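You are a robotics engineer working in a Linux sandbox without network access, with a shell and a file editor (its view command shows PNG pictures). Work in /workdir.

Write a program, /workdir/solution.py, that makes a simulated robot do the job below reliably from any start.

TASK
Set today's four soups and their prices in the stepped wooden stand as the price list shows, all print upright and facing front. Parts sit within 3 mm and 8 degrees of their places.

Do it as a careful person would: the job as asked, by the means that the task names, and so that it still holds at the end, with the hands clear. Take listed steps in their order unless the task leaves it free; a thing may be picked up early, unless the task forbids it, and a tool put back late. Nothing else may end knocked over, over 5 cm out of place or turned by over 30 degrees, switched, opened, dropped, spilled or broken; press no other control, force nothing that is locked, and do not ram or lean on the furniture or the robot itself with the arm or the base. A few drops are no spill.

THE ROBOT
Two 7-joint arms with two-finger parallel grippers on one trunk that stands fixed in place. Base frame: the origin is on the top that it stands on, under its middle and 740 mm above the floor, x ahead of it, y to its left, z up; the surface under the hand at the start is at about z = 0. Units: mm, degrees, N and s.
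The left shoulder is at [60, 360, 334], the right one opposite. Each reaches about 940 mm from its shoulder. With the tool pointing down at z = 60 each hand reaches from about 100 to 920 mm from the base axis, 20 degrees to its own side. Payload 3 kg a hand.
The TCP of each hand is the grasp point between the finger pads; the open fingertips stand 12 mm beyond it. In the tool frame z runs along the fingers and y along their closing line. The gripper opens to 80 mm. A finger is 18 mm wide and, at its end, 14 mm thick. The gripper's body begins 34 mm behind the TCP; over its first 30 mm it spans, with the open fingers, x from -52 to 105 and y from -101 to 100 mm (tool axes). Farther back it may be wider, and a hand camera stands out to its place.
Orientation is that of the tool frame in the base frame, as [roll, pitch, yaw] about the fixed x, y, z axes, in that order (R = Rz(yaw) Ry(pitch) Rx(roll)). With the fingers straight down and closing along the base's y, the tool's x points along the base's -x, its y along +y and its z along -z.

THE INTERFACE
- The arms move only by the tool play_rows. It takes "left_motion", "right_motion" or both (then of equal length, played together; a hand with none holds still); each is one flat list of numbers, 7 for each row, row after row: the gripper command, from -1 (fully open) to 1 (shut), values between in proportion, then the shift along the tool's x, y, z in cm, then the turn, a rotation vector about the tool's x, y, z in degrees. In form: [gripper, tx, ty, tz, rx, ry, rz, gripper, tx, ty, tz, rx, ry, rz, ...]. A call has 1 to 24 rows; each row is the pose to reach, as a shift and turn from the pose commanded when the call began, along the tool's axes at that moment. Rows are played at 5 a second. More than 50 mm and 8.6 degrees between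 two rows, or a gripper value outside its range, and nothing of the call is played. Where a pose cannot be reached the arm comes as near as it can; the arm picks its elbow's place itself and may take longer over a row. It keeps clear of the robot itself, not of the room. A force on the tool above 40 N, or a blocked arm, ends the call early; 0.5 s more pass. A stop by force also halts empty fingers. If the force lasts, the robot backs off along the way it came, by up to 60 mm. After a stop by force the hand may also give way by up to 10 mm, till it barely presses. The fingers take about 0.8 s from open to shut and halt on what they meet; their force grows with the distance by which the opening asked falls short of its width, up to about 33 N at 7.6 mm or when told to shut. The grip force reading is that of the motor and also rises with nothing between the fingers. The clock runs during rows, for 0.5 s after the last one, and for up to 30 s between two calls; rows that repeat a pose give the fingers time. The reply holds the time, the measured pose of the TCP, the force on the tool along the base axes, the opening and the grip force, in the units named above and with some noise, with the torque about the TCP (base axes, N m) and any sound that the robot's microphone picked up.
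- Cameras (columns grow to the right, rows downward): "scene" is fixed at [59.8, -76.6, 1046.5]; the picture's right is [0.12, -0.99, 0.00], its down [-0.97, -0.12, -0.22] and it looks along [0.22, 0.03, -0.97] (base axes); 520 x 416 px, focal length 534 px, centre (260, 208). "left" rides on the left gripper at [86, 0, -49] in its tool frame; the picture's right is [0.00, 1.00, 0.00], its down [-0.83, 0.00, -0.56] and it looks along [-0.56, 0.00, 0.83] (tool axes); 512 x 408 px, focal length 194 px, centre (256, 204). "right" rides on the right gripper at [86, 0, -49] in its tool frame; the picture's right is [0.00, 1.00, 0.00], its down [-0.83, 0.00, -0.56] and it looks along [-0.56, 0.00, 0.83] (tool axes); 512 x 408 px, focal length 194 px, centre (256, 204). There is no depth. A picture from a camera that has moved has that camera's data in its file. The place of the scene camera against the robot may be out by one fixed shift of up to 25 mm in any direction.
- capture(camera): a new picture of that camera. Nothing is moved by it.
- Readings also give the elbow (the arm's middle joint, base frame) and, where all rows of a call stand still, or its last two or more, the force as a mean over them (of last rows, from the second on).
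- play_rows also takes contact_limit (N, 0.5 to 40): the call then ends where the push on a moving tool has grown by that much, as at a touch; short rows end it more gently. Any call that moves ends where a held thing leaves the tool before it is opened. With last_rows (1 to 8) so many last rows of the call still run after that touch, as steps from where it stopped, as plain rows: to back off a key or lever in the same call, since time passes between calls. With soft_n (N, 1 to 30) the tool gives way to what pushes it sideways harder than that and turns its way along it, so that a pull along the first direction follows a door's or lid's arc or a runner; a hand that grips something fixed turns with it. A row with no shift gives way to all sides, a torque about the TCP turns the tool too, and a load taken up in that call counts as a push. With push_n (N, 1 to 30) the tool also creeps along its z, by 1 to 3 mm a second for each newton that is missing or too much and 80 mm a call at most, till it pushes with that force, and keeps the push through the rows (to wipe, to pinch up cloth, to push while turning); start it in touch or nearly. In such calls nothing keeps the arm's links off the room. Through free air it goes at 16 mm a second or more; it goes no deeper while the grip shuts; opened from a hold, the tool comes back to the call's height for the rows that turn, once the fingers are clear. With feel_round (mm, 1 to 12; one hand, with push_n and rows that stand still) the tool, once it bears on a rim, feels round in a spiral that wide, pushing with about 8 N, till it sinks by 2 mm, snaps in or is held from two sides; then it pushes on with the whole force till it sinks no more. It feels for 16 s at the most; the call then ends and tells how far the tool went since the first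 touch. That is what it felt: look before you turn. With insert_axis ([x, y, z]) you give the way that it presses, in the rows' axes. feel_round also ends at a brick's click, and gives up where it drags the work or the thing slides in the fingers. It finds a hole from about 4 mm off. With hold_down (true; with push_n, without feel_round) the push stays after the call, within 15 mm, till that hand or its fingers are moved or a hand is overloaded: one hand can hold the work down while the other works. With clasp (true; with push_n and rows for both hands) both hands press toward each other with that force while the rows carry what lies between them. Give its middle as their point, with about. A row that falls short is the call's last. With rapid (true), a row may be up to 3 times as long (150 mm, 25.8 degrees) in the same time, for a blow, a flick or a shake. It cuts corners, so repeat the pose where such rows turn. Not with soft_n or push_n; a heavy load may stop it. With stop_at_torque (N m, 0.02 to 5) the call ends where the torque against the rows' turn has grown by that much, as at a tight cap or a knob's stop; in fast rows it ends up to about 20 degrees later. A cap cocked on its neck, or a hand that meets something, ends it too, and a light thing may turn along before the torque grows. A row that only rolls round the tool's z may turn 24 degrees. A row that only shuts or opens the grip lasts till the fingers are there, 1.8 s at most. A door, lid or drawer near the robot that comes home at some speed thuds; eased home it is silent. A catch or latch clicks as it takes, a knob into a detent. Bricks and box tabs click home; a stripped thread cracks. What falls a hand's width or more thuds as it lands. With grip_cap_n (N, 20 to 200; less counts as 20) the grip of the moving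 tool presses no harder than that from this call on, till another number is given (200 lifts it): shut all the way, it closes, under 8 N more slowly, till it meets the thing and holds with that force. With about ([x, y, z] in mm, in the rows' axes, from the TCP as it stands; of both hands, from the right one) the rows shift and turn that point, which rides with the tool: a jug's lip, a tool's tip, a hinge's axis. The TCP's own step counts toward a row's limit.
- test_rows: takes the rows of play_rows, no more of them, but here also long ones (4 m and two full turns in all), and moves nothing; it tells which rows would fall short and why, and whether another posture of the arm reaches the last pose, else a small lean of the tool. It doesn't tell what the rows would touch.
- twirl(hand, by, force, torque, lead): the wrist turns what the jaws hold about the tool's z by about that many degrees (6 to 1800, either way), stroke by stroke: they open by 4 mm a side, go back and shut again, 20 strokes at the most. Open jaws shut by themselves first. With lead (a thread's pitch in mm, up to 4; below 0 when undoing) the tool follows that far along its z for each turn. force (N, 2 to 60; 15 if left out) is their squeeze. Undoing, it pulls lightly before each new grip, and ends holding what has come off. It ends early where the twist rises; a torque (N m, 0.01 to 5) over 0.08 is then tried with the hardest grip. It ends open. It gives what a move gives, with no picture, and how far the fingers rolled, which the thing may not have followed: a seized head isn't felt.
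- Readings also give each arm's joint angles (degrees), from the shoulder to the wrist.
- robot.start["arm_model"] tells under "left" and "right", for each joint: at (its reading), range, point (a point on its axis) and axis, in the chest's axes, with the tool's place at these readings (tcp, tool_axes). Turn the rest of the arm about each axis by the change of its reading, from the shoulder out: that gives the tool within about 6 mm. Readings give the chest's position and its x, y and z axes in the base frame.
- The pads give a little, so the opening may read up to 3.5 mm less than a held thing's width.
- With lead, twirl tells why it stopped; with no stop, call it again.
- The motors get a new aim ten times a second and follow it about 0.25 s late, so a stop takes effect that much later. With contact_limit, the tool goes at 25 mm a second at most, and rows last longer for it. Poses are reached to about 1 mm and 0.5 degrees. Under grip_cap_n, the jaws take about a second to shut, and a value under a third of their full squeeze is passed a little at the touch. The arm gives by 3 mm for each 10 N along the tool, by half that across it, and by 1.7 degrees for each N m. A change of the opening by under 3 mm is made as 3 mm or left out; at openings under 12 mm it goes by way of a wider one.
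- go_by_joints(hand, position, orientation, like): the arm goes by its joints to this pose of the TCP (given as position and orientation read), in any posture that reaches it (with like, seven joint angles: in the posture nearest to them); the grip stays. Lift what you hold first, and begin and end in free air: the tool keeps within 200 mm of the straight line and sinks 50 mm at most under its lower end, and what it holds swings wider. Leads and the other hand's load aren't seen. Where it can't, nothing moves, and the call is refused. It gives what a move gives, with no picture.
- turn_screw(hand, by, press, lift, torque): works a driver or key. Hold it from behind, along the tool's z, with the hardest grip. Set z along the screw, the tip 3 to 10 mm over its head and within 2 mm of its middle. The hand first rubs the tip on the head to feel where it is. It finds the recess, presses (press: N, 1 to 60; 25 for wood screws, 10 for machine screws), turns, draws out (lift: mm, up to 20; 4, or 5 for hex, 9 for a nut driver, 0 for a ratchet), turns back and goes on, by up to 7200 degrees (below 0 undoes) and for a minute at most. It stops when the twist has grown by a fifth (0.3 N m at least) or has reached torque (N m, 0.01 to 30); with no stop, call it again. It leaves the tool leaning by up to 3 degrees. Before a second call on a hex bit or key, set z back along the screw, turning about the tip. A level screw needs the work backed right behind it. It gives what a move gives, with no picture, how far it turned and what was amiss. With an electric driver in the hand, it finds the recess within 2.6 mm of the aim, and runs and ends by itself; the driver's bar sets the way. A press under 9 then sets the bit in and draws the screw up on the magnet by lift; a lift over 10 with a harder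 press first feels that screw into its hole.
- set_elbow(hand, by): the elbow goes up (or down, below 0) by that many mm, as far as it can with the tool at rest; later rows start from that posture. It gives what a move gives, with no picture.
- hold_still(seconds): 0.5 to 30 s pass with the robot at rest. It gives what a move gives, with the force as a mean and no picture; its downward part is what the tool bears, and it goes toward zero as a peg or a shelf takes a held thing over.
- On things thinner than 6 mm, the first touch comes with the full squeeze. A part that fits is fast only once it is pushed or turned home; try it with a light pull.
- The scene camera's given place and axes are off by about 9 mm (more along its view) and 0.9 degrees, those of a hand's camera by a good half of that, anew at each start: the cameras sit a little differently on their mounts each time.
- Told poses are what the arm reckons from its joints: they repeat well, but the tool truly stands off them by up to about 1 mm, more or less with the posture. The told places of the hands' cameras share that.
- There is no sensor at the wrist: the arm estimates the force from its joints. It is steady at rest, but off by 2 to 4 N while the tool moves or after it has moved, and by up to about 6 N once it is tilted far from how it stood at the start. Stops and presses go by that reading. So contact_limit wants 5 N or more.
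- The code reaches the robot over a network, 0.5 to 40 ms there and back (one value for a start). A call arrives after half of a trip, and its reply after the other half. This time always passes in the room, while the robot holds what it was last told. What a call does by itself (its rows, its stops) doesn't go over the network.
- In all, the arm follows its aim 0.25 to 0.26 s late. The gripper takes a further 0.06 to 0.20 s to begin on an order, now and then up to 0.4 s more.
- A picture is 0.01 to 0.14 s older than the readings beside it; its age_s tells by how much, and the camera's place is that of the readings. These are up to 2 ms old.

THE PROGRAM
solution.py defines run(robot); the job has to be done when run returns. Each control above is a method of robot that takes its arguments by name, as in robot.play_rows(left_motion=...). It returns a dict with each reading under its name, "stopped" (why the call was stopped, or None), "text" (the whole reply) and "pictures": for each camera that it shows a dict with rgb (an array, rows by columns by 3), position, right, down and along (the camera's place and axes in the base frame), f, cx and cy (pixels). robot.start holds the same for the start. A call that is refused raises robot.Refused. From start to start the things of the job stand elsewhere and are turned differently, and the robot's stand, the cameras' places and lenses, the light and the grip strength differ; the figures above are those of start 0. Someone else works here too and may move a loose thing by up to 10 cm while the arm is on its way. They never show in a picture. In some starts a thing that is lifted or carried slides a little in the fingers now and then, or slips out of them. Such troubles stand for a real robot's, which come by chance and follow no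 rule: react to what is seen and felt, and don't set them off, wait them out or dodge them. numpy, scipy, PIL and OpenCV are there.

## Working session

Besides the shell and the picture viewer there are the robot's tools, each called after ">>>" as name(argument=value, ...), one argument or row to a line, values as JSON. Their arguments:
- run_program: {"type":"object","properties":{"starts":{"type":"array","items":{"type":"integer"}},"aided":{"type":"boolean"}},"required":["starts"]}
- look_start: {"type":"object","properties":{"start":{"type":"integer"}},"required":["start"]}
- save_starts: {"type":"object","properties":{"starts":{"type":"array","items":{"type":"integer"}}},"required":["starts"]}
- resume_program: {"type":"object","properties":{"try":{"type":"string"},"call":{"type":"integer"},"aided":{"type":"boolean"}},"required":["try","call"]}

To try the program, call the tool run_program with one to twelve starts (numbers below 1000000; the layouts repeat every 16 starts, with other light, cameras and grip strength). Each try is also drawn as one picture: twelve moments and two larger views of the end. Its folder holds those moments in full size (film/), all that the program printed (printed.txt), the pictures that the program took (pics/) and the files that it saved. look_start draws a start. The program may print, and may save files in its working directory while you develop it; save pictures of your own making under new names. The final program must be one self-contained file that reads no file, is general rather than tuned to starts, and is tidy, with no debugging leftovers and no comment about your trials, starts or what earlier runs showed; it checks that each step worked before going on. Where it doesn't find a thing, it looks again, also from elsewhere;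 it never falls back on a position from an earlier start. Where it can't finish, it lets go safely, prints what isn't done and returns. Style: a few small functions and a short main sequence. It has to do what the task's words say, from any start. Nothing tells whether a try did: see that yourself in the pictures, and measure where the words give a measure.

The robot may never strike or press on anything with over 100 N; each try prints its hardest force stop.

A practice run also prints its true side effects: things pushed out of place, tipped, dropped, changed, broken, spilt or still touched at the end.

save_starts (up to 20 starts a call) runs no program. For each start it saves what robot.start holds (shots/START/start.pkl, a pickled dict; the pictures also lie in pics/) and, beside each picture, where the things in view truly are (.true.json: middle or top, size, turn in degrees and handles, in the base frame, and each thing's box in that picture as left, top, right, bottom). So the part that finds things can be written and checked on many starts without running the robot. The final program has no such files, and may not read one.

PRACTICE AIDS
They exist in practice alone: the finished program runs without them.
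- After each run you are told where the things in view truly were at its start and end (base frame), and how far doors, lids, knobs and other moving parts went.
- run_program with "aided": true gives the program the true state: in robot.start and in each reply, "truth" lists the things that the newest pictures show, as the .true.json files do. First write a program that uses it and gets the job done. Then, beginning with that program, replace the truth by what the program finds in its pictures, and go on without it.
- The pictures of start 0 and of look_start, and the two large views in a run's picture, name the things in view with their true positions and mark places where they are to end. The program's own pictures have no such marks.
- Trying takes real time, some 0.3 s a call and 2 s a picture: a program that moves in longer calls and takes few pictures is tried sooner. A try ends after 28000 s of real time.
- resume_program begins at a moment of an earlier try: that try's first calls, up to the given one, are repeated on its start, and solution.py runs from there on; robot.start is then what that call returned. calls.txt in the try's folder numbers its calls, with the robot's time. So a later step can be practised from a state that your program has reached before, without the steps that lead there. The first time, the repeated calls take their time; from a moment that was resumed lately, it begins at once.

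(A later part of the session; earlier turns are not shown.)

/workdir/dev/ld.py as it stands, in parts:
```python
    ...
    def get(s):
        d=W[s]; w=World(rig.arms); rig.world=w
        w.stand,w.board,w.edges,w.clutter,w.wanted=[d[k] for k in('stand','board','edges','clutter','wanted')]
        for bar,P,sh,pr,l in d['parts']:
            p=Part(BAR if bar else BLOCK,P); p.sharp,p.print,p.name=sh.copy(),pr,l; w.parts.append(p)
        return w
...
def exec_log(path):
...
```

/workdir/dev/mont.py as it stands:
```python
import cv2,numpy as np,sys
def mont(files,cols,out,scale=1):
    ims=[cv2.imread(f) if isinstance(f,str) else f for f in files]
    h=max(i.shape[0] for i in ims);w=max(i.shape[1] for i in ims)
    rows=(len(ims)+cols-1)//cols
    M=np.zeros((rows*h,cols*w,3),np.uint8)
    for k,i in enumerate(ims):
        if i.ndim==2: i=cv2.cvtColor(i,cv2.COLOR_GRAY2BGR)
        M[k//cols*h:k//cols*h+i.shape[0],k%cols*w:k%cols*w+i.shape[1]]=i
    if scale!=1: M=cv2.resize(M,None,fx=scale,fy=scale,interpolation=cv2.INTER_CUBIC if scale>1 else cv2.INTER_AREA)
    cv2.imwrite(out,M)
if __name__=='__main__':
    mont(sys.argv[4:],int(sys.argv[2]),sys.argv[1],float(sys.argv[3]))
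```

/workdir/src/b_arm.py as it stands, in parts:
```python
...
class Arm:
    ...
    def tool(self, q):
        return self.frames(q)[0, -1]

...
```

>>> run_program(
  starts=[112,113,115,117,119,120,121,122,123,124,125,127],
)

```text
start 112: the simulator could not run this start; take another

start 113: the program ran to its end; ended at 2711 s after 1520 calls; force stops 2, the hardest at 50 N; side effects: none; picture: runs/032_start113/film.png
truly, at the start (base frame, mm): price stand middle [376.0, -99.0, 44.0], turned -77.0 degrees; clam chowder name bar middle [238.0, 344.0, 18.0], turned 114.0 degrees; number one block middle [252.0, -345.0, 18.0], turned -126.0 degrees; number two block middle [578.0, -301.0, 18.0], turned 40.0 degrees; number nine block middle [410.0, -309.0, 18.0], turned 111.0 degrees; number nine block middle [94.0, -31.0, 18.0], turned -82.0 degrees; tomato basil name bar middle [201.0, 100.0, 18.0], turned 103.0 degrees; number eight block middle [507.0, -470.0, 18.0], turned 179.0 degrees; number four block middle [178.0, -80.0, 18.0], turned -150.0 degrees; number nine block middle [208.0, -306.0, 18.0], turned 56.0 degrees; tortilla name bar middle [427.0, 196.0, 18.0], turned 133.0 degrees; number one block middle [386.0, -421.0, 18.0], turned -126.0 degrees; number zero block middle [466.0, -343.0, 18.0], turned -86.0 degrees; number four block middle [437.0, -412.0, 18.0], turned -31.0 degrees; number nine block middle [395.0, -505.0, 18.0], turned 98.0 degrees; black bean name bar middle [274.0, 160.0, 18.0], turned -105.0 degrees
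truly, at the end (base frame, mm): price stand middle [376.0, -99.0, 44.0], turned -77.0 degrees; clam chowder name bar middle [423.0, -7.0, 91.0], turned -77.0 degrees; number one block middle [349.0, -130.0, 51.0], turned -77.0 degrees; number two block middle [453.0, -137.0, 91.0], turned -76.0 degrees; number nine block middle [471.0, -208.0, 91.0], turned -77.0 degrees; number nine block middle [464.0, -179.0, 91.0], turned -77.0 degrees; tomato basil name bar middle [375.0, -18.0, 71.0], turned -77.0 degrees; number eight block middle [405.0, -148.0, 71.0], turned -77.0 degrees; number four block middle [366.0, -201.0, 51.0], turned -77.0 degrees; number nine block middle [324.0, -242.0, 31.0], turned -77.0 degrees; tortilla name bar middle [326.0, -30.0, 51.0], turned -77.0 degrees; number one block middle [447.0, -108.0, 91.0], turned -76.0 degrees; number zero block middle [357.0, -160.0, 51.0], turned -76.0 degrees; number four block middle [317.0, -213.0, 31.0], turned -77.0 degrees; number nine block middle [373.0, -231.0, 51.0], turned -77.0 degrees; black bean name bar middle [277.0, -40.0, 31.0], turned -77.0 degrees
Looking again: the stand has been moved
Looking again: a part slipped out of the fingers
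Looking again: a part slipped out of the fingers
Looking again: a part did not stay where it was set down
real 4073 cpu 682 pics 234

start 115: the program ran to its end; ended at 1855 s after 1080 calls; force stops 0; side effects: none; picture: runs/032_start115/film.png
truly, at the start (base frame, mm): price stand middle [359.0, 139.0, 44.0], turned -95.0 degrees; clam chowder name bar middle [379.0, 502.0, 18.0], turned 4.0 degrees; number one block middle [204.0, -226.0, 18.0], turned 32.0 degrees; number two block middle [249.0, -189.0, 18.0], turned -166.0 degrees; number nine block middle [106.0, -28.0, 18.0], turned 143.0 degrees; number nine block middle [168.0, -42.0, 18.0], turned 43.0 degrees; tomato basil name bar middle [176.0, 294.0, 18.0], turned -108.0 degrees; number eight block middle [133.0, 26.0, 18.0], turned -173.0 degrees; number four block middle [274.0, -340.0, 18.0], turned -30.0 degrees; number nine block middle [203.0, 3.0, 18.0], turned 55.0 degrees; tortilla name bar middle [459.0, 424.0, 18.0], turned 0.0 degrees; number one block middle [400.0, -240.0, 18.0], turned -140.0 degrees; number zero block middle [392.0, -180.0, 18.0], turned -176.0 degrees; number four block middle [431.0, -78.0, 18.0], turned 127.0 degrees; number nine block middle [527.0, -274.0, 18.0], turned 37.0 degrees; black bean name bar middle [258.0, 416.0, 18.0], turned -108.0 degrees
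truly, at the end (base frame, mm): price stand middle [359.0, 140.0, 44.0], turned -95.0 degrees; clam chowder name bar middle [433.0, 213.0, 91.0], turned -95.0 degrees; number one block middle [423.0, 109.0, 91.0], turned -94.0 degrees; number two block middle [421.0, 79.0, 91.0], turned -95.0 degrees; number nine block middle [316.0, 15.0, 51.0], turned -95.0 degrees; number nine block middle [418.0, 36.0, 91.0], turned -95.0 degrees; tomato basil name bar middle [382.0, 217.0, 71.0], turned -95.0 degrees; number eight block middle [371.0, 84.0, 71.0], turned -95.0 degrees; number four block middle [317.0, 45.0, 51.0], turned -95.0 degrees; number nine block middle [265.0, 19.0, 31.0], turned -95.0 degrees; tortilla name bar middle [333.0, 222.0, 51.0], turned -95.0 degrees; number one block middle [324.0, 118.0, 51.0], turned -95.0 degrees; number zero block middle [322.0, 88.0, 51.0], turned -95.0 degrees; number four block middle [367.0, 40.0, 71.0], turned -95.0 degrees; number nine block middle [271.0, 92.0, 31.0], turned -95.0 degrees; black bean name bar middle [283.0, 226.0, 31.0], turned -95.0 degrees
Looking again: a part slipped out of the fingers
Looking again: the fingers did not get a part free
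real 2874 cpu 392 pics 160

start 117: the program ran to its end; ended at 2973 s after 1573 calls; force stops 0; side effects: none; picture: runs/032_start117/film.png
truly, at the start (base frame, mm): price stand middle [279.0, -43.0, 44.0], turned -2.0 degrees; clam chowder name bar middle [529.0, 233.0, 18.0], turned 89.0 degrees; number one block middle [459.0, -478.0, 18.0], turned 108.0 degrees; number two block middle [358.0, -351.0, 18.0], turned -143.0 degrees; number nine block middle [308.0, -412.0, 18.0], turned -92.0 degrees; number nine block middle [364.0, -288.0, 18.0], turned 14.0 degrees; tomato basil name bar middle [124.0, 178.0, 18.0], turned -64.0 degrees; number eight block middle [484.0, -231.0, 18.0], turned 17.0 degrees; number four block middle [276.0, -212.0, 18.0], turned -117.0 degrees; number nine block middle [242.0, -295.0, 18.0], turned 120.0 degrees; tortilla name bar middle [415.0, 173.0, 18.0], turned -125.0 degrees; number one block middle [165.0, -429.0, 18.0], turned 145.0 degrees; number zero block middle [294.0, -470.0, 18.0], turned 66.0 degrees; number four block middle [209.0, -241.0, 18.0], turned 92.0 degrees; number nine block middle [386.0, -470.0, 18.0], turned 59.0 degrees; black bean name bar middle [263.0, 210.0, 18.0], turned -118.0 degrees
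truly, at the end (base frame, mm): price stand middle [313.0, -82.0, 44.0], turned -2.0 degrees; clam chowder name bar middle [235.0, -12.0, 91.0], turned -2.0 degrees; number one block middle [340.0, -16.0, 91.0], turned -2.0 degrees; number two block middle [370.0, -17.0, 91.0], turned -2.0 degrees; number nine block middle [442.0, -69.0, 71.0], turned -2.0 degrees; number nine block middle [440.0, -120.0, 51.0], turned -2.0 degrees; tomato basil name bar middle [234.0, -63.0, 71.0], turned -2.0 degrees; number eight block middle [368.0, -67.0, 71.0], turned -2.0 degrees; number four block middle [408.0, -169.0, 31.0], turned -2.0 degrees; number nine block middle [438.0, -170.0, 31.0], turned -2.0 degrees; tortilla name bar middle [233.0, -113.0, 51.0], turned -2.0 degrees; number one block middle [337.0, -116.0, 51.0], turned -1.0 degrees; number zero block middle [366.0, -117.0, 51.0], turned -1.0 degrees; number four block middle [411.0, -69.0, 71.0], turned -2.0 degrees; number nine block middle [442.0, -19.0, 91.0], turned -1.0 degrees; black bean name bar middle [231.0, -163.0, 31.0], turned -2.0 degrees
Looking again: the stand has been moved
Looking again: a part slipped out of the fingers
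Looking again: a part has been swept out of a tight place
Looking again: a part slipped out of the fingers
Looking again: a part slipped out of the fingers
Looking again: a part slipped out of the fingers
real 4623 cpu 868 pics 240

start 119: the program ran to its end; ended at 1798 s after 1012 calls; force stops 0; side effects: none; picture: runs/032_start119/film.png
truly, at the start (base frame, mm): price stand middle [331.0, 109.0, 44.0], turned 89.0 degrees; clam chowder name bar middle [187.0, 304.0, 18.0], turned 81.0 degrees; number one block middle [456.0, -91.0, 18.0], turned 114.0 degrees; number two block middle [90.0, -77.0, 18.0], turned 149.0 degrees; number nine block middle [198.0, -298.0, 18.0], turned 116.0 degrees; number nine block middle [475.0, -44.0, 18.0], turned 137.0 degrees; tomato basil name bar middle [123.0, 169.0, 18.0], turned 166.0 degrees; number eight block middle [455.0, -154.0, 18.0], turned -102.0 degrees; number four block middle [98.0, -17.0, 18.0], turned 123.0 degrees; number nine block middle [239.0, -191.0, 18.0], turned 48.0 degrees; tortilla name bar middle [464.0, 378.0, 18.0], turned -18.0 degrees; number one block middle [268.0, -309.0, 18.0], turned -140.0 degrees; number zero block middle [214.0, -123.0, 18.0], turned 77.0 degrees; number four block middle [168.0, -227.0, 18.0], turned -115.0 degrees; number nine block middle [296.0, -223.0, 18.0], turned 29.0 degrees; black bean name bar middle [271.0, 418.0, 18.0], turned -97.0 degrees
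truly, at the end (base frame, mm): price stand middle [331.0, 109.0, 44.0], turned 89.0 degrees; clam chowder name bar middle [263.0, 31.0, 91.0], turned 89.0 degrees; number one block middle [365.0, 133.0, 51.0], turned 89.0 degrees; number two block middle [265.0, 165.0, 91.0], turned 89.0 degrees; number nine block middle [266.0, 208.0, 91.0], turned 89.0 degrees; number nine block middle [266.0, 238.0, 91.0], turned 89.0 degrees; tomato basil name bar middle [313.0, 30.0, 71.0], turned 89.0 degrees; number eight block middle [316.0, 164.0, 71.0], turned 89.0 degrees; number four block middle [416.0, 206.0, 31.0], turned 89.0 degrees; number nine block middle [316.0, 237.0, 71.0], turned 88.0 degrees; tortilla name bar middle [363.0, 29.0, 51.0], turned 89.0 degrees; number one block middle [264.0, 136.0, 91.0], turned 89.0 degrees; number zero block middle [366.0, 164.0, 51.0], turned 89.0 degrees; number four block middle [366.0, 207.0, 51.0], turned 89.0 degrees; number nine block middle [366.0, 237.0, 51.0], turned 89.0 degrees; black bean name bar middle [413.0, 28.0, 31.0], turned 89.0 degrees
Looking again: a part did not stay where it was set down
Looking again: a part has been swept out of a tight place
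real 3018 cpu 451 pics 153

start 120: the program ran to its end; ended at 1831 s after 1054 calls; force stops 0; side effects: none; picture: runs/032_start120/film.png
truly, at the start (base frame, mm): price stand middle [367.0, 30.0, 44.0], turned -93.0 degrees; clam chowder name bar middle [409.0, 292.0, 18.0], turned -70.0 degrees; number one block middle [139.0, 97.0, 18.0], turned -162.0 degrees; number two block middle [409.0, -325.0, 18.0], turned -72.0 degrees; number nine block middle [366.0, -445.0, 18.0], turned 88.0 degrees; number nine block middle [367.0, -220.0, 18.0], turned -106.0 degrees; tomato basil name bar middle [505.0, 422.0, 18.0], turned -159.0 degrees; number eight block middle [109.0, -46.0, 18.0], turned -80.0 degrees; number four block middle [221.0, -218.0, 18.0], turned 12.0 degrees; number nine block middle [202.0, 44.0, 18.0], turned -3.0 degrees; tortilla name bar middle [52.0, 209.0, 18.0], turned -146.0 degrees; number one block middle [222.0, -121.0, 18.0], turned -45.0 degrees; number zero block middle [464.0, -177.0, 18.0], turned -103.0 degrees; number four block middle [237.0, -324.0, 18.0], turned -75.0 degrees; number nine block middle [409.0, -397.0, 18.0], turned 166.0 degrees; black bean name bar middle [192.0, 240.0, 18.0], turned 88.0 degrees
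truly, at the end (base frame, mm): price stand middle [367.0, 30.0, 44.0], turned -93.0 degrees; clam chowder name bar middle [438.0, 106.0, 91.0], turned -93.0 degrees; number one block middle [433.0, 2.0, 91.0], turned -92.0 degrees; number two block middle [431.0, -28.0, 91.0], turned -93.0 degrees; number nine block middle [429.0, -72.0, 91.0], turned -93.0 degrees; number nine block middle [427.0, -101.0, 91.0], turned -93.0 degrees; tomato basil name bar middle [388.0, 109.0, 71.0], turned -93.0 degrees; number eight block middle [381.0, -26.0, 71.0], turned -94.0 degrees; number four block middle [329.0, -65.0, 51.0], turned -93.0 degrees; number nine block middle [281.0, -21.0, 31.0], turned -93.0 degrees; tortilla name bar middle [338.0, 111.0, 51.0], turned -93.0 degrees; number one block middle [333.0, 7.0, 51.0], turned -93.0 degrees; number zero block middle [331.0, -23.0, 51.0], turned -93.0 degrees; number four block middle [379.0, -68.0, 71.0], turned -93.0 degrees; number nine block middle [328.0, -96.0, 51.0], turned -93.0 degrees; black bean name bar middle [288.0, 114.0, 31.0], turned -93.0 degrees
real 2838 cpu 357 pics 150

start 121: the program ran to its end; ended at 3898 s after 1850 calls; force stops 0; side effects: none; picture: runs/032_start121/film.png
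truly, at the start (base frame, mm): price stand middle [363.0, 207.0, 44.0], turned 90.0 degrees; clam chowder name bar middle [234.0, 542.0, 18.0], turned 41.0 degrees; number one block middle [499.0, 171.0, 18.0], turned -38.0 degrees; number two block middle [447.0, -152.0, 18.0], turned 19.0 degrees; number nine block middle [359.0, -37.0, 18.0], turned 36.0 degrees; number nine block middle [155.0, 283.0, 18.0], turned 89.0 degrees; tomato basil name bar middle [210.0, 205.0, 18.0], turned -108.0 degrees; number eight block middle [256.0, -212.0, 18.0], turned 45.0 degrees; number four block middle [432.0, -37.0, 18.0], turned -44.0 degrees; number nine block middle [118.0, 203.0, 18.0], turned -20.0 degrees; tortilla name bar middle [527.0, 477.0, 18.0], turned 93.0 degrees; number one block middle [280.0, -5.0, 18.0], turned 144.0 degrees; number zero block middle [486.0, -25.0, 18.0], turned 120.0 degrees; number four block middle [101.0, 78.0, 18.0], turned 163.0 degrees; black bean name bar middle [434.0, 539.0, 18.0], turned -38.0 degrees; number nine block middle [259.0, -171.0, 18.0], turned 14.0 degrees
truly, at the end (base frame, mm): price stand middle [362.0, 208.0, 44.0], turned 90.0 degrees; clam chowder name bar middle [295.0, 128.0, 91.0], turned 90.0 degrees; tomato basil name bar middle [345.0, 128.0, 71.0], turned 90.0 degrees; tortilla name bar middle [395.0, 129.0, 51.0], turned 91.0 degrees; black bean name bar middle [445.0, 128.0, 31.0], turned 91.0 degrees
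Looking again: the stand was not seen clearly
Looking again: the stand was not seen clearly
Looking again: the stand was not seen clearly
Looking again: the stand was not seen clearly
Looking again: the stand was not seen clearly
Looking again: the stand was not seen clearly
Looking again: the stand was not seen clearly
Looking again: the stand was not seen clearly
Looking again: the stand was not seen clearly
Looking again: the stand was not seen clearly
Looking again: the stand was not seen clearly
Looking again: the stand was not seen clearly
Looking again: a part does not sit in its pocket
Looking again: a part does not sit in its pocket
Looking again: a part does not sit in its pocket
Looking again: a part does not sit in its pocket
Looking again: a part is no longer where it was
Looking again: a part did not stay where it was set down
real 9439 cpu 4002 pics 306

start 122: the program did not end by itself; ended at 501 s after 236 calls; force stops 0; side effects: none; picture: runs/032_start122/film.png
truly, at the start (base frame, mm): price stand middle [387.0, 25.0, 44.0], turned 94.0 degrees; clam chowder name bar middle [390.0, 320.0, 18.0], turned -93.0 degrees; number one block middle [400.0, -175.0, 18.0], turned -46.0 degrees; number two block middle [132.0, -183.0, 18.0], turned 34.0 degrees; number nine block middle [115.0, -94.0, 18.0], turned -94.0 degrees; number nine block middle [356.0, -221.0, 18.0], turned 80.0 degrees; tomato basil name bar middle [261.0, 269.0, 18.0], turned 123.0 degrees; number eight block middle [238.0, 1.0, 18.0], turned -132.0 degrees; number four block middle [464.0, -271.0, 18.0], turned -64.0 degrees; number nine block middle [514.0, -288.0, 18.0], turned 61.0 degrees; tortilla name bar middle [470.0, 336.0, 18.0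], turned 98.0 degrees; number one block middle [95.0, 14.0, 18.0], turned -38.0 degrees; number nine block middle [498.0, -202.0, 18.0], turned 68.0 degrees; black bean name bar middle [104.0, 184.0, 18.0], turned -17.0 degrees; number nine block middle [388.0, -320.0, 18.0], turned 90.0 degrees; number four block middle [132.0, 87.0, 18.0], turned 37.0 degrees
truly, at the end (base frame, mm): price stand middle [387.0, 25.0, 44.0], turned 94.0 degrees; clam chowder name bar middle [390.0, 320.0, 18.0], turned -93.0 degrees; number one block middle [400.0, -175.0, 18.0], turned -46.0 degrees; number nine block middle [115.0, -94.0, 18.0], turned -94.0 degrees; number nine block middle [356.0, -221.0, 18.0], turned 80.0 degrees; tomato basil name bar middle [261.0, 269.0, 18.0], turned 123.0 degrees; number eight block middle [238.0, 1.0, 18.0], turned -132.0 degrees; number four block middle [464.0, -271.0, 18.0], turned -64.0 degrees; number nine block middle [514.0, -288.0, 18.0], turned 61.0 degrees; tortilla name bar middle [470.0, 336.0, 18.0], turned 98.0 degrees; number one block middle [95.0, 14.0, 18.0], turned -38.0 degrees; number zero block middle [192.0, -280.0, 18.0], turned -53.0 degrees; number four block middle [254.0, -385.0, 18.0], turned 110.0 degrees; number nine block middle [498.0, -202.0, 18.0], turned 68.0 degrees; black bean name bar middle [104.0, 184.0, 18.0], turned -17.0 degrees; number nine block middle [388.0, -320.0, 18.0], turned 90.0 degrees

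start 123: the program ran to its end; ended at 2122 s after 1190 calls; force stops 0; side effects: none; picture: runs/032_start123/film.png
truly, at the start (base frame, mm): price stand middle [309.0, 4.0, 44.0], turned 5.0 degrees; clam chowder name bar middle [420.0, 217.0, 18.0], turned -81.0 degrees; number one block middle [443.0, -152.0, 18.0], turned 83.0 degrees; number two block middle [273.0, -535.0, 18.0], turned -15.0 degrees; number nine block middle [414.0, -380.0, 18.0], turned -91.0 degrees; number nine block middle [506.0, -191.0, 18.0], turned -141.0 degrees; tomato basil name bar middle [107.0, 234.0, 18.0], turned -160.0 degrees; number eight block middle [400.0, -423.0, 18.0], turned -70.0 degrees; number four block middle [337.0, -251.0, 18.0], turned -162.0 degrees; number nine block middle [438.0, -331.0, 18.0], turned 73.0 degrees; tortilla name bar middle [215.0, 292.0, 18.0], turned 83.0 degrees; number one block middle [327.0, -158.0, 18.0], turned 140.0 degrees; number zero block middle [263.0, -246.0, 18.0], turned 92.0 degrees; number four block middle [383.0, -278.0, 18.0], turned -108.0 degrees; number nine block middle [210.0, -212.0, 18.0], turned -30.0 degrees; black bean name bar middle [298.0, 256.0, 18.0], turned -84.0 degrees
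truly, at the end (base frame, mm): price stand middle [309.0, 4.0, 44.0], turned 5.0 degrees; clam chowder name bar middle [225.0, 64.0, 91.0], turned 5.0 degrees; number one block middle [328.0, 74.0, 91.0], turned 5.0 degrees; number two block middle [358.0, 76.0, 91.0], turned 5.0 degrees; number nine block middle [435.0, 33.0, 71.0], turned 6.0 degrees; number nine block middle [371.0, -74.0, 31.0], turned 6.0 degrees; tomato basil name bar middle [228.0, 14.0, 71.0], turned 5.0 degrees; number eight block middle [363.0, 26.0, 71.0], turned 5.0 degrees; number four block middle [413.0, -69.0, 31.0], turned 5.0 degrees; number nine block middle [443.0, -68.0, 31.0], turned 5.0 degrees; tortilla name bar middle [233.0, -36.0, 51.0], turned 5.0 degrees; number one block middle [336.0, -27.0, 51.0], turned 6.0 degrees; number zero block middle [367.0, -24.0, 51.0], turned 5.0 degrees; number four block middle [410.0, -20.0, 51.0], turned 5.0 degrees; number nine block middle [431.0, 82.0, 91.0], turned 5.0 degrees; black bean name bar middle [237.0, -86.0, 31.0], turned 5.0 degrees
Looking again: the hand met something on its way down
Looking again: a part did not stay where it was set down
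Looking again: a part does not sit in its pocket
real 3342 cpu 514 pics 184

start 124: the program ran to its end; ended at 1877 s after 1119 calls; force stops 0; side effects: none; picture: runs/032_start124/film.png
truly, at the start (base frame, mm): price stand middle [341.0, 69.0, 44.0], turned -89.0 degrees; clam chowder name bar middle [480.0, 181.0, 18.0], turned -85.0 degrees; number one block middle [440.0, -252.0, 18.0], turned 155.0 degrees; number two block middle [68.0, -125.0, 18.0], turned 22.0 degrees; number nine block middle [401.0, -412.0, 18.0], turned -12.0 degrees; number nine block middle [374.0, -277.0, 18.0], turned -179.0 degrees; tomato basil name bar middle [138.0, 210.0, 18.0], turned 112.0 degrees; number nine block middle [479.0, -80.0, 18.0], turned 92.0 degrees; tortilla name bar middle [565.0, 340.0, 18.0], turned -77.0 degrees; number one block middle [158.0, 70.0, 18.0], turned -179.0 degrees; number zero block middle [282.0, -160.0, 18.0], turned 113.0 degrees; number four block middle [137.0, -237.0, 18.0], turned 99.0 degrees; number nine block middle [407.0, -188.0, 18.0], turned 168.0 degrees; black bean name bar middle [224.0, 355.0, 18.0], turned -12.0 degrees; number nine block middle [478.0, -165.0, 18.0], turned 59.0 degrees; number four block middle [138.0, -148.0, 18.0], turned 20.0 degrees
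truly, at the end (base frame, mm): price stand middle [341.0, 69.0, 44.0], turned -89.0 degrees; clam chowder name bar middle [407.0, 149.0, 91.0], turned -89.0 degrees; number one block middle [308.0, 43.0, 51.0], turned -89.0 degrees; number two block middle [409.0, 15.0, 91.0], turned -88.0 degrees; number nine block middle [311.0, -61.0, 51.0], turned -89.0 degrees; number nine block middle [361.0, -59.0, 71.0], turned -88.0 degrees; tomato basil name bar middle [356.0, 147.0, 71.0], turned -89.0 degrees; number eight block middle [359.0, 14.0, 71.0], turned -89.0 degrees; number four block middle [310.0, -30.0, 51.0], turned -88.0 degrees; number nine block middle [410.0, -29.0, 91.0], turned -89.0 degrees; tortilla name bar middle [307.0, 147.0, 51.0], turned -89.0 degrees; number one block middle [409.0, 45.0, 91.0], turned -89.0 degrees; number zero block middle [309.0, 13.0, 51.0], turned -89.0 degrees; number four block middle [360.0, -29.0, 71.0], turned -89.0 degrees; number nine block middle [261.0, -61.0, 31.0], turned -89.0 degrees; black bean name bar middle [256.0, 146.0, 31.0], turned -89.0 degrees
Looking again: a part slipped out of the fingers
real 2943 cpu 431 pics 169

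start 125: the program ran to its end; ended at 3319 s after 1595 calls; force stops 0; side effects: none; picture: runs/032_start125/film.png
truly, at the start (base frame, mm): price stand middle [291.0, 179.0, 44.0], turned 94.0 degrees; clam chowder name bar middle [487.0, 500.0, 18.0], turned -127.0 degrees; number one block middle [143.0, 260.0, 18.0], turned -158.0 degrees; number two block middle [302.0, -47.0, 18.0], turned -32.0 degrees; number nine block middle [296.0, -132.0, 18.0], turned -129.0 degrees; number nine block middle [345.0, -102.0, 18.0], turned -70.0 degrees; tomato basil name bar middle [428.0, 367.0, 18.0], turned 92.0 degrees; number eight block middle [453.0, -14.0, 18.0], turned -80.0 degrees; number four block middle [409.0, -222.0, 18.0], turned 131.0 degrees; number nine block middle [-2.0, -113.0, 18.0], turned 171.0 degrees; tortilla name bar middle [211.0, 476.0, 18.0], turned -105.0 degrees; number one block middle [437.0, -61.0, 18.0], turned 27.0 degrees; number zero block middle [126.0, -32.0, 18.0], turned -92.0 degrees; number four block middle [438.0, 53.0, 18.0], turned -121.0 degrees; number nine block middle [208.0, -284.0, 18.0], turned 16.0 degrees; black bean name bar middle [370.0, 470.0, 18.0], turned 72.0 degrees
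truly, at the end (base frame, mm): price stand middle [291.0, 179.0, 44.0], turned 94.0 degrees; clam chowder name bar middle [230.0, 96.0, 91.0], turned 94.0 degrees; number one block middle [322.0, 207.0, 51.0], turned 94.0 degrees; number two block middle [221.0, 230.0, 91.0], turned 93.0 degrees; number nine block middle [365.0, 312.0, 31.0], turned 93.0 degrees; number nine block middle [316.0, 309.0, 51.0], turned 94.0 degrees; tomato basil name bar middle [279.0, 99.0, 71.0], turned 94.0 degrees; number eight block middle [271.0, 233.0, 71.0], turned 94.0 degrees; number four block middle [368.0, 282.0, 31.0], turned 94.0 degrees; number nine block middle [217.0, 273.0, 91.0], turned 93.0 degrees; tortilla name bar middle [330.0, 102.0, 51.0], turned 94.0 degrees; number one block middle [223.0, 199.0, 91.0], turned 94.0 degrees; number zero block middle [320.0, 236.0, 51.0], turned 94.0 degrees; number four block middle [317.0, 279.0, 51.0], turned 94.0 degrees; number nine block middle [266.0, 306.0, 71.0], turned 94.0 degrees; black bean name bar middle [379.0, 106.0, 31.0], turned 94.0 degrees
Looking again: a part has been swept out of a tight place
real 5408 cpu 1268 pics 214

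start 127: the program ran to its end; ended at 2410 s after 1344 calls; force stops 1, the hardest at 40 N; side effects: none; picture: runs/032_start127/film.png
truly, at the start (base frame, mm): price stand middle [346.0, 141.0, 44.0], turned -90.0 degrees; clam chowder name bar middle [479.0, 263.0, 18.0], turned -93.0 degrees; number one block middle [507.0, 17.0, 18.0], turned -98.0 degrees; number two block middle [358.0, -138.0, 18.0], turned 28.0 degrees; number nine block middle [352.0, -47.0, 18.0], turned -94.0 degrees; number nine block middle [527.0, -165.0, 18.0], turned -40.0 degrees; tomato basil name bar middle [226.0, 383.0, 18.0], turned -104.0 degrees; number eight block middle [198.0, 58.0, 18.0], turned 166.0 degrees; number four block middle [487.0, -117.0, 18.0], turned 143.0 degrees; number nine block middle [167.0, -177.0, 18.0], turned 79.0 degrees; tortilla name bar middle [390.0, 456.0, 18.0], turned -109.0 degrees; number one block middle [432.0, -309.0, 18.0], turned 81.0 degrees; number zero block middle [141.0, -7.0, 18.0], turned -72.0 degrees; number four block middle [308.0, -242.0, 18.0], turned 32.0 degrees; number nine block middle [188.0, 11.0, 18.0], turned 74.0 degrees; black bean name bar middle [122.0, 224.0, 18.0], turned -136.0 degrees
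truly, at the end (base frame, mm): price stand middle [346.0, 141.0, 44.0], turned -90.0 degrees; clam chowder name bar middle [413.0, 220.0, 91.0], turned -90.0 degrees; number one block middle [413.0, 116.0, 91.0], turned -90.0 degrees; number two block middle [413.0, 86.0, 91.0], turned -90.0 degrees; number nine block middle [413.0, 13.0, 91.0], turned -90.0 degrees; number nine block middle [263.0, 86.0, 31.0], turned -90.0 degrees; tomato basil name bar middle [363.0, 220.0, 71.0], turned -90.0 degrees; number eight block middle [363.0, 86.0, 71.0], turned -90.0 degrees; number four block middle [313.0, 43.0, 51.0], turned -90.0 degrees; number nine block middle [263.0, 13.0, 31.0], turned -90.0 degrees; tortilla name bar middle [313.0, 219.0, 51.0], turned -90.0 degrees; number one block middle [313.0, 116.0, 51.0], turned -90.0 degrees; number zero block middle [313.0, 86.0, 51.0], turned -90.0 degrees; number four block middle [263.0, 43.0, 31.0], turned -90.0 degrees; number nine block middle [363.0, 13.0, 71.0], turned -89.0 degrees; black bean name bar middle [263.0, 220.0, 31.0], turned -90.0 degrees
Looking again: a part slipped out of the fingers
Looking again: a part slipped out of the fingers
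Looking again: a part slipped out of the fingers
Looking again: stopped (left hand): the force on the tool passed its limit at 40 N (the readings are from after the stop); the commanded pose is now the measured one
real 3798 cpu 606 pics 213
```

```bash
cd /workdir; ls runs/032_start122; tail -5 runs/032_start122/printed.txt | cut -c1-250; tail -8 runs/032_start122/notes.txt | cut -c1-200; tail -4 runs/032_start122/calls.txt | cut -c1-200; echo; grep -v -E " (inspect|aim|wiggled|felt|take|gripped|insert) " runs/032_start121/notes.txt | grep -v "go_by_joints was" | cut -c1-190 | grep -v "seated" | head -60
```

```text
calls.txt
film
film.png
notes.txt
pics
printed.txt
solution.py
 246  27 c127 !!NoWay go_by_joints was refused: it found no way there; nothing moved [482, -76, 387] survey/read_parts/look/travel/hop/call
 247  27 c129 !!NoWay go_by_joints was refused: it found no way there; nothing moved [406, -108, 500] survey/read_parts/look/travel/hop/call
 250  27 c131 !!NoWay go_by_joints was refused: it found no way there; nothing moved [483, 166, 476] survey/read_parts/look/travel/hop/call
 250  27 c131 !!NoWay no free way for the left arm [483, 166, 476] look_around/look_around/survey/read_parts/look/travel
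 435  44 c219 !!NoWay no free way for the right arm [-77, -169, 147] look_around/look_around/survey/read_parts/look/travel
 435  44 c219 !!NoWay no free way for the right arm [-77, -169, 147] survey/read_parts/look/travel/rest/travel
 460  44 c221 !!NoWay go_by_joints was refused: it found no way there; nothing moved [-137, -125, 284] survey/read_parts/look/travel/hop/call
 460  44 c221 !!NoWay no free way for the right arm [-137, -125, 284] look_around/look_around/survey/read_parts/look/travel
224 497.4 s go_by_joints
225 499.8 s go_by_joints
226 500.8 s hold_still
227 500.8 s capture

 334  39 c169 !!NoWay no free way for the left arm [460, 389, 170] look_around/look_around/survey/read_parts/look/travel
 360  40 c175 !!NoWay the left arm took another posture [-34, 339, 772] look_around/survey/read_parts/look/travel/hop
 393  44 c190 !!NoWay the left arm took another posture [-7, 172, 641] read_parts/look/travel/rest/travel/hop
 401  44 c192 !!NoWay the left arm took another posture [85, 257, 746] read_parts/look/travel/rest/travel/hop
 401  44 c193 !!NoWay no free way for the left arm [85, 257, 746] survey/read_parts/look/travel/rest/travel
 401  44 c193 !!NoWay no free way for the left arm [85, 257, 746] survey/read_parts/look/travel/rest/travel
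 401  44 c193 !!NoWay no free way for the left arm [85, 257, 746] survey/read_parts/look/travel/rest/travel
 401  44 c193 !!NoWay no free way for the left arm [85, 257, 746] survey/read_parts/look/travel/rest/travel
 401  44 c193 !!NoWay no free way for the left arm [85, 257, 746] survey/read_parts/look/travel/rest/travel
 401  44 c193 !!NoWay no free way for the left arm [85, 257, 746] survey/read_parts/look/travel/rest/travel
 401  44 c193 !!NoWay no free way for the left arm [85, 257, 746] survey/read_parts/look/travel/rest/travel
 401  44 c193 !!NoWay no free way for the left arm [85, 257, 746] survey/read_parts/look/travel/rest/travel
 401  44 c193 !!NoWay no free way for the left arm [85, 257, 746] first/examine/examine/look/travel
 401  44 c193 !!NoWay no free way for the left arm [85, 257, 746] first/examine/examine/look/travel
 401  44 c193 !!NoWay no free way for the left arm [85, 257, 746] first/examine/examine/look/travel
 401  44 c193 !!NoWay no free way for the left arm [85, 257, 746] first/examine/examine/look/travel
 401  44 c193 !!NoWay no free way for the left arm [85, 257, 746] first/examine/examine/look/travel
 401  44 c193 !!NoWay no free way for the left arm [85, 257, 746] first/examine/examine/look/travel
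 401  44 c193 !!NoWay no free way for the left arm [85, 257, 746] first/examine/examine/look/travel
 401  44 c193 !!NoWay no free way for the left arm [85, 257, 746] first/examine/examine/look/travel
 401  44 c193 !!NoWay no free way for the left arm [85, 257, 746] first/examine/examine/look/travel
 401  44 c193 !!NoWay no free way for the left arm [85, 257, 746] first/examine/examine/look/travel
 401  44 c193 !!NoWay no free way for the left arm [85, 257, 746] first/examine/examine/look/travel
 401  44 c193 !!NoWay no free way for the left arm [85, 257, 746] first/examine/examine/look/travel
 401  44 c193 !!NoWay no free way for the left arm [85, 257, 746] first/examine/examine/look/travel
 401  44 c193 !!NoWay no free way for the left arm [85, 257, 746] first/examine/examine/look/travel
 401  44 c193 !!NoWay no free way for the left arm [85, 257, 746] first/examine/examine/look/travel
 401  44 c193 !!NoWay no free way for the left arm [85, 257, 746] first/examine/examine/look/travel
 401  44 c193 !!NoWay no free way for the left arm [85, 257, 746] first/examine/examine/look/travel
 401  44 c193 !!NoWay no free way for the left arm [85, 257, 746] first/examine/examine/look/travel
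 401  44 c193 !!NoWay no free way for the left arm [85, 257, 746] first/examine/examine/look/travel
 401  44 c194 !!NoWay no free way for the left arm [85, 257, 746] first/examine/examine/look/travel
 401  44 c194 !!NoWay no free way for the left arm [85, 257, 746] first/examine/examine/look/travel
 401  44 c194 !!NoWay no free way for the left arm [85, 257, 746] first/examine/examine/look/travel
 401  44 c194 !!NoWay no free way for the left arm [85, 257, 746] first/examine/examine/look/travel
 401  44 c194 !!NoWay no free way for the left arm [85, 257, 746] first/examine/examine/look/travel
 401  44 c194 !!NoWay no free way for the left arm [85, 257, 746] first/examine/examine/look/travel
 401  44 c194 !!NoWay no free way for the left arm [85, 257, 746] first/examine/examine/look/travel
 401  44 c194 !!NoWay no free way for the left arm [85, 257, 746] first/examine/examine/look/travel
 401  44 c194 !!NoWay no free way for the left arm [85, 257, 746] first/examine/examine/look/travel
 401  44 c194 !!NoWay no free way for the left arm [85, 257, 746] first/examine/examine/look/travel
 401  44 c194 !!NoWay no free way for the left arm [85, 257, 746] examine/examine/look/travel/rest/travel
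 401  44 c194 !!NoWay no free way for the left arm [85, 257, 746] examine/examine/look/travel/rest/travel
 401  44 c194 !!NoWay no free way for the left arm [85, 257, 746] examine/examine/look/travel/rest/travel
 401  44 c194 !!NoWay no free way for the left arm [85, 257, 746] examine/examine/look/travel/rest/travel
 401  44 c194 !!NoWay no free way for the left arm [85, 257, 746] examine/examine/look/travel/rest/travel
 401  44 c194 !!NoWay no free way for the left arm [85, 257, 746] examine/examine/look/travel/rest/travel
 401  44 c194 !!NoWay no free way for the left arm [85, 257, 746] examine/examine/look/travel/rest/travel
 401  44 c194 !!NoWay no free way for the left arm [85, 257, 746] examine/examine/look/travel/rest/travel
 401  44 c194 !!NoWay no free way for the left arm [85, 257, 746] examine/examine/look/travel/rest/travel
 401  44 c194 !!NoWay no free way for the left arm [85, 257, 746] examine/examine/look/travel/rest/travel
 401  44 c194 !!NoWay no free way for the left arm [85, 257, 746] examine/examine/look/travel/rest/travel
 401  44 c194 !!NoWay no free way for the left arm [85, 257, 746] first/examine/examine/look/travel
 401  44 c194 !!NoWay no free way for the left arm [85, 257, 746] first/examine/examine/look/travel
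 401  44 c194 !!NoWay no free way for the left arm [85, 257, 746] first/examine/examine/look/travel
 401  44 c194 !!NoWay no free way for the left arm [85, 257, 746] first/examine/examine/look/travel
 401  44 c194 !!NoWay no free way for the left arm [85, 257, 746] first/examine/examine/look/travel
 401  44 c194 !!NoWay no free way for the left arm [85, 257, 746] first/examine/examine/look/travel
 401  44 c194 !!NoWay no free way for the left arm [85, 257, 746] first/examine/examine/look/travel
 401  44 c196 !!NoWay no free way for the left arm [85, 257, 746] first/examine/examine/look/travel
```

```bash
cd /workdir; grep -B6 -A2 -h "STOP" runs/032_start127/notes.txt runs/032_start113/notes.txt | cut -c1-230
```

```text
1949 169 c1085 aim 0.64 [0.4, -0.6, 0.3]
1949 169 c1085 seated [67.5, 0.3, -1.1, 0.1] [50.0, 0.3, 3.8, 20.3] [65.9, 0.3, 3.9, -21.1]
1949 169 c1085 relay left [425.0, 420.4, 62.5] [1.0, -0.0, -0.0] [460.0, 455.0, 18.0] 211.15 101.53
1964 170 c1092 take 0.98 [-0.0, -0.2, 0.0] [-58.0, 25.0, 74.0, 126.0, -54.0, 105.0, -200.0]
1975 170 c1099 gripped 16 16.0 16.0 [-0.3, 0.3, 1.0, -0.1, -0.1, 0.2]
1979 170 c1102 !!NoWay go_by_joints was refused: it found no way there; nothing moved [425, 421, 242] set_down/visit/travel/hop/call
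1981 170 c1104 STOP go_by_joints stopped (left hand): the force on the tool passed its limit at 40 N (the readings are from after the [535.3, 538.1, 406.2] [232.5, -359.7, 974.3]
1984 170 c1104 !!Trouble stopped (left hand): the force on the tool passed its limit at 40 N (the readings are from after the stop); the commande [535, 538, 406] relay/set_down/visit/travel/hop
1996 170 c1109 set [0.4, -0.6, -0.0]
--
 763  75 c405 == (0, 3) right [284.9, -525.7] 212.1 0.99
 799  76 c409 take 1.0 [0.3, 0.1, -0.7] [-30.0, -21.0, -7.0, 169.0, -6.0, 43.0, -2.0]
 808  76 c414 gripped 16 16.0 16.0 [-0.1, -0.1, -0.1, 0.1, 0.0, -0.1]
 814  77 c419 aim 0.88 [0.2, 0.4, -0.0]
 821  78 c425 aim 0.9 [-0.3, -0.1, 0.0]
 823  78 c429 insert [0.3, 0.2, 6.6, 0.3, 0.1, -0.2] [-1.5, 1.0, 1.4]
 823  78 c430 STOP play_rows stopped in row 4 (right hand): the force on the tool passed its limit at 50 N (the readings are from [232.1, 359.9, 975.8] [317.1, -213.5, 40.6]
 825  78 c430 felt [0.6, -0.7, -0.3, 0.3, 0.1, -0.1] stopped in row 4 (right hand): the force on the tool passed its limit at 50 N (t
 830  79 c435 aim 0.88 [0.2, 0.1, -0.0]
--
1711 149 c987 aim 0.96 [-0.0, 0.3, -0.2]
1711 149 c987 seated [52.5, 0.1, 1.0, 0.4] [61.2, 0.6, 5.3, 19.2] [60.0, -2.8, 3.0, -21.3]
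1711 149 c987 == (2, 2) right [507.3, -470.5] 51.04 1.0
1721 150 c991 take 1.0 [0.3, -0.9, -1.5] [-15.0, 4.0, 1.0, 145.0, 0.0, 32.0, -194.0]
1729 150 c996 gripped 16 16.0 16.0 [-0.3, -0.5, 0.5, 0.2, -0.1, -0.1]
1741 151 c1001 aim 0.9 [0.2, -0.3, 0.1]
1741 151 c1003 STOP play_rows stopped in row 4 (right hand): the force on the tool passed its limit at 40 N (the readings are from [231.9, 359.6, 975.5] [405.5, -148.3, 110.4]
1744 151 c1003 !!Misfit the hand met something on its way down [406, -148, 110] run/work/fill_next/deliver/insert/lower
1745 151 c1004 !!Trouble a part slipped out of the fingers [406, -148, 154] deliver/insert/visit/slide/call
```

```bash
cd /workdir/dev; (dmesg 2>/dev/null | tail -5 | cut -c1-200); cat > t92.py <<'E'
from ld import *
d,rig,w,view=exec_log(sys.argv[1]); print(np.round(w.edges))
for n in range(int(sys.argv[2]),int(sys.argv[3])):
    c=d['calls'][n]
    if c['k']!='go_by_joints': continue
    k=int(c['a']['hand']=='left'); arm=rig.arms[k]; a,b=c['q'][k],np.array(c['a']['like']); r=c.get('r',{}); e=np.array(r.get(arm.name+'_joint angles',a))
    print(n,arm.name,'REF' if 'refused' in c else '', r.get('time'),'\n  from',a.round(),arm.tool(a)[:3,3].round(),'\n  like',b.round(),arm.tool(b)[:3,3].round(),'\n  end ',e.round(),arm.tool(e)[:3,3].round(), (r.get('stopped') or '')[:60])
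E
python t92.py ../runs/032_start127 1099 1108; python t92.py ../runs/032_start121 172 200; python - <<'E'
import pickle
d=pickle.load(open('/workdir/runs/032_start121/log.pkl','rb')); print(d['start']['arm_model']['left']['range'])
E
```

```text
[ 740. -478.  740.]
1101 left REF None 
  from [ -74.   18.   87.  136.  -49.  100. -200.] [425. 422. 242.] 
  like [ -64.  -19.   70.  127.  -36.   84. -175.] [498. 432. 376.] 
  end  [ -74.   18.   87.  136.  -49.  100. -200.] [425. 422. 242.] 
1102 left  1981.1 
  from [ -74.   18.   87.  136.  -49.  100. -200.] [425. 422. 242.] 
  like [ -77.  -29.   70.  120.  -52.   76. -200.] [546. 509. 509.] 
  end  [ -74.  -26.   69.  120.  -54.   78. -199.] [546. 509. 509.] 
1103 left  1984.3 
  from [ -74.  -26.   69.  120.  -54.   78. -199.] [546. 509. 509.] 
  like [-27.  22.   5. 118.  18.  68.  26.] [538. 502. 143.] 
  end  [ -51.   26.   56.   88.  -45.  127. -139.] [535. 538. 406.] stopped (left hand): the force on the tool passed its limit 
1104 left  1989.5 
  from [ -51.   26.   56.   88.  -45.  127. -139.] [535. 538. 406.] 
  like [-91.  -2.  62. 152.  55.  43.  44.] [433. 503. 144.] 
  end  [-70.  -1.  40. 152.  54.  42.  46.] [433. 503. 144.] 
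[ 740. -424.  790.]
173 left  357.5 
  from [ 77.  10.   0. 142.  19.  34. -39.] [150. -84. 114.] 
  like [ 96. -26. -29. 102.  17.  98. -82.] [206. -23. 625.] 
  end  [ 93. -26. -28. 102.  18.  98. -83.] [207. -23. 624.] 
174 left  360.8 
  from [ 93. -26. -28. 102.  18.  98. -83.] [207. -23. 624.] 
  like [ 128.  -62.   -2.   98.   20.  120. -117.] [-34. 340. 772.] 
  end  [  22.  -50.   -8.   83.   49.  170. -192.] [-34. 340. 772.] 
175 left  368.4 
  from [  22.  -50.   -8.   83.   49.  170. -192.] [-34. 340. 772.] 
  like [ 125.  -51.    5.  127.   51.  122. -163.] [-191.  350.  610.] 
  end  [ 124.  -51.    5.  127.   51.  122. -164.] [-190.  350.  610.] 
176 left  370.0 
  from [ 124.  -51.    5.  127.   51.  122. -164.] [-190.  350.  610.] 
  like [ 127.  -35.   15.  159.   17.   96. -158.] [-121.  278.  276.] 
  end  [ 126.  -35.   15.  159.   17.   96. -158.] [-120.  278.  276.] 
177 left  371.2 
  from [ 126.  -35.   15.  159.   17.   96. -158.] [-120.  278.  276.] 
  like [ 128.  -38.   -1.  163.   -1.   86. -150.] [-58. 199. 257.] 
  end  [ 126.  -38.   -0.  164.   -0.   86. -151.] [-57. 198. 257.] 
180 left  375.7 
  from [ 127.  -39.   -0.  164.   -0.   86. -151.] [-57. 199. 257.] 
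  like [123. -38.  21. 164.  -0.  88. -57.] [-68. 225. 252.] 
  end  [122. -38.  21. 164.  -0.  88. -57.] [-67. 225. 252.] 
183 left  381.2 
  from [122. -38.  21. 164.  -0.  88. -57.] [-67. 225. 252.] 
  like [ 134.  -35.   27.  164.  -16.   93. -173.] [-61. 222. 267.] 
  end  [ 133.  -35.   27.  164.  -16.   93. -174.] [-61. 222. 267.] 
186 left  390.2 
  from [ 133.  -35.   27.  164.  -16.   93. -174.] [-61. 222. 267.] 
  like [123. -45.  21. 142. -18. 125.  97.] [-34. 226. 458.] 
  end  [120. -46.  23. 142. -18. 124.  95.] [-33. 226. 458.] 
189 left  393.9 
  from [120. -46.  23. 142. -18. 124.  95.] [-33. 226. 458.] 
  like [ 88. -49.  31. 117. -32. 122.  80.] [ -7. 172. 641.] 
  end  [ 99. -44.  26. 116. -35. 127.  87.] [ -7. 173. 641.] 
190 left  397.3 
  from [ 99. -44.  26. 116. -35. 127.  87.] [ -7. 173. 641.] 
  like [ 97. -45.  29. 116. -34. 127.  86.] [-19. 173. 642.] 
  end  [ 99. -44.  28. 116. -34. 127.  88.] [-19. 173. 642.] 
191 left  401.5 
  from [ 99. -44.  28. 116. -34. 127.  88.] [-19. 173. 642.] 
  like [ 67. -62.  21. 109. -36. 118. 113.] [ 84. 257. 746.] 
  end  [ 50.  57. 150.  97.  56. 169. -30.] [ 85. 257. 746.] 
192 left REF None 
  from [ 50.  57. 150.  97.  56. 169. -30.] [ 85. 257. 746.] 
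  like [ 51.  74.  70. 170.  70. 140. -54.] [-94. 231. 468.] 
  end  [ 50.  57. 150.  97.  56. 169. -30.] [ 85. 257. 746.] 
193 left REF None 
  from [ 50.  57. 150.  97.  56. 169. -30.] [ 85. 257. 746.] 
  like [  48.   66.   59.  170.   51.  103. -130.] [-164.  347.  375.] 
  end  [ 50.  57. 150.  97.  56. 169. -30.] [ 85. 257. 746.] 
194 left REF None 
  from [ 50.  57. 150.  97.  56. 169. -30.] [ 85. 257. 746.] 
  like [ 35.  58.  67. 167.  70. 139.  -4.] [-90. 196. 451.] 
  end  [ 50.  57. 150.  97.  56. 169. -30.] [ 85. 257. 746.] 
195 left REF None 
  from [ 50.  57. 150.  97.  56. 169. -30.] [ 85. 257. 746.] 
  like [ 45.  57.  70. 162.  65. 119. -42.] [-178.  259.  425.] 
  end  [ 50.  57. 150.  97.  56. 169. -30.] [ 85. 257. 746.] 
[[-164.0, 164.0], [-99.0, 99.0], [-164.0, 164.0], [6.0, 174.0], [-164.0, 164.0], [-33.0, 179.0], [-209.0, 119.0]]
```

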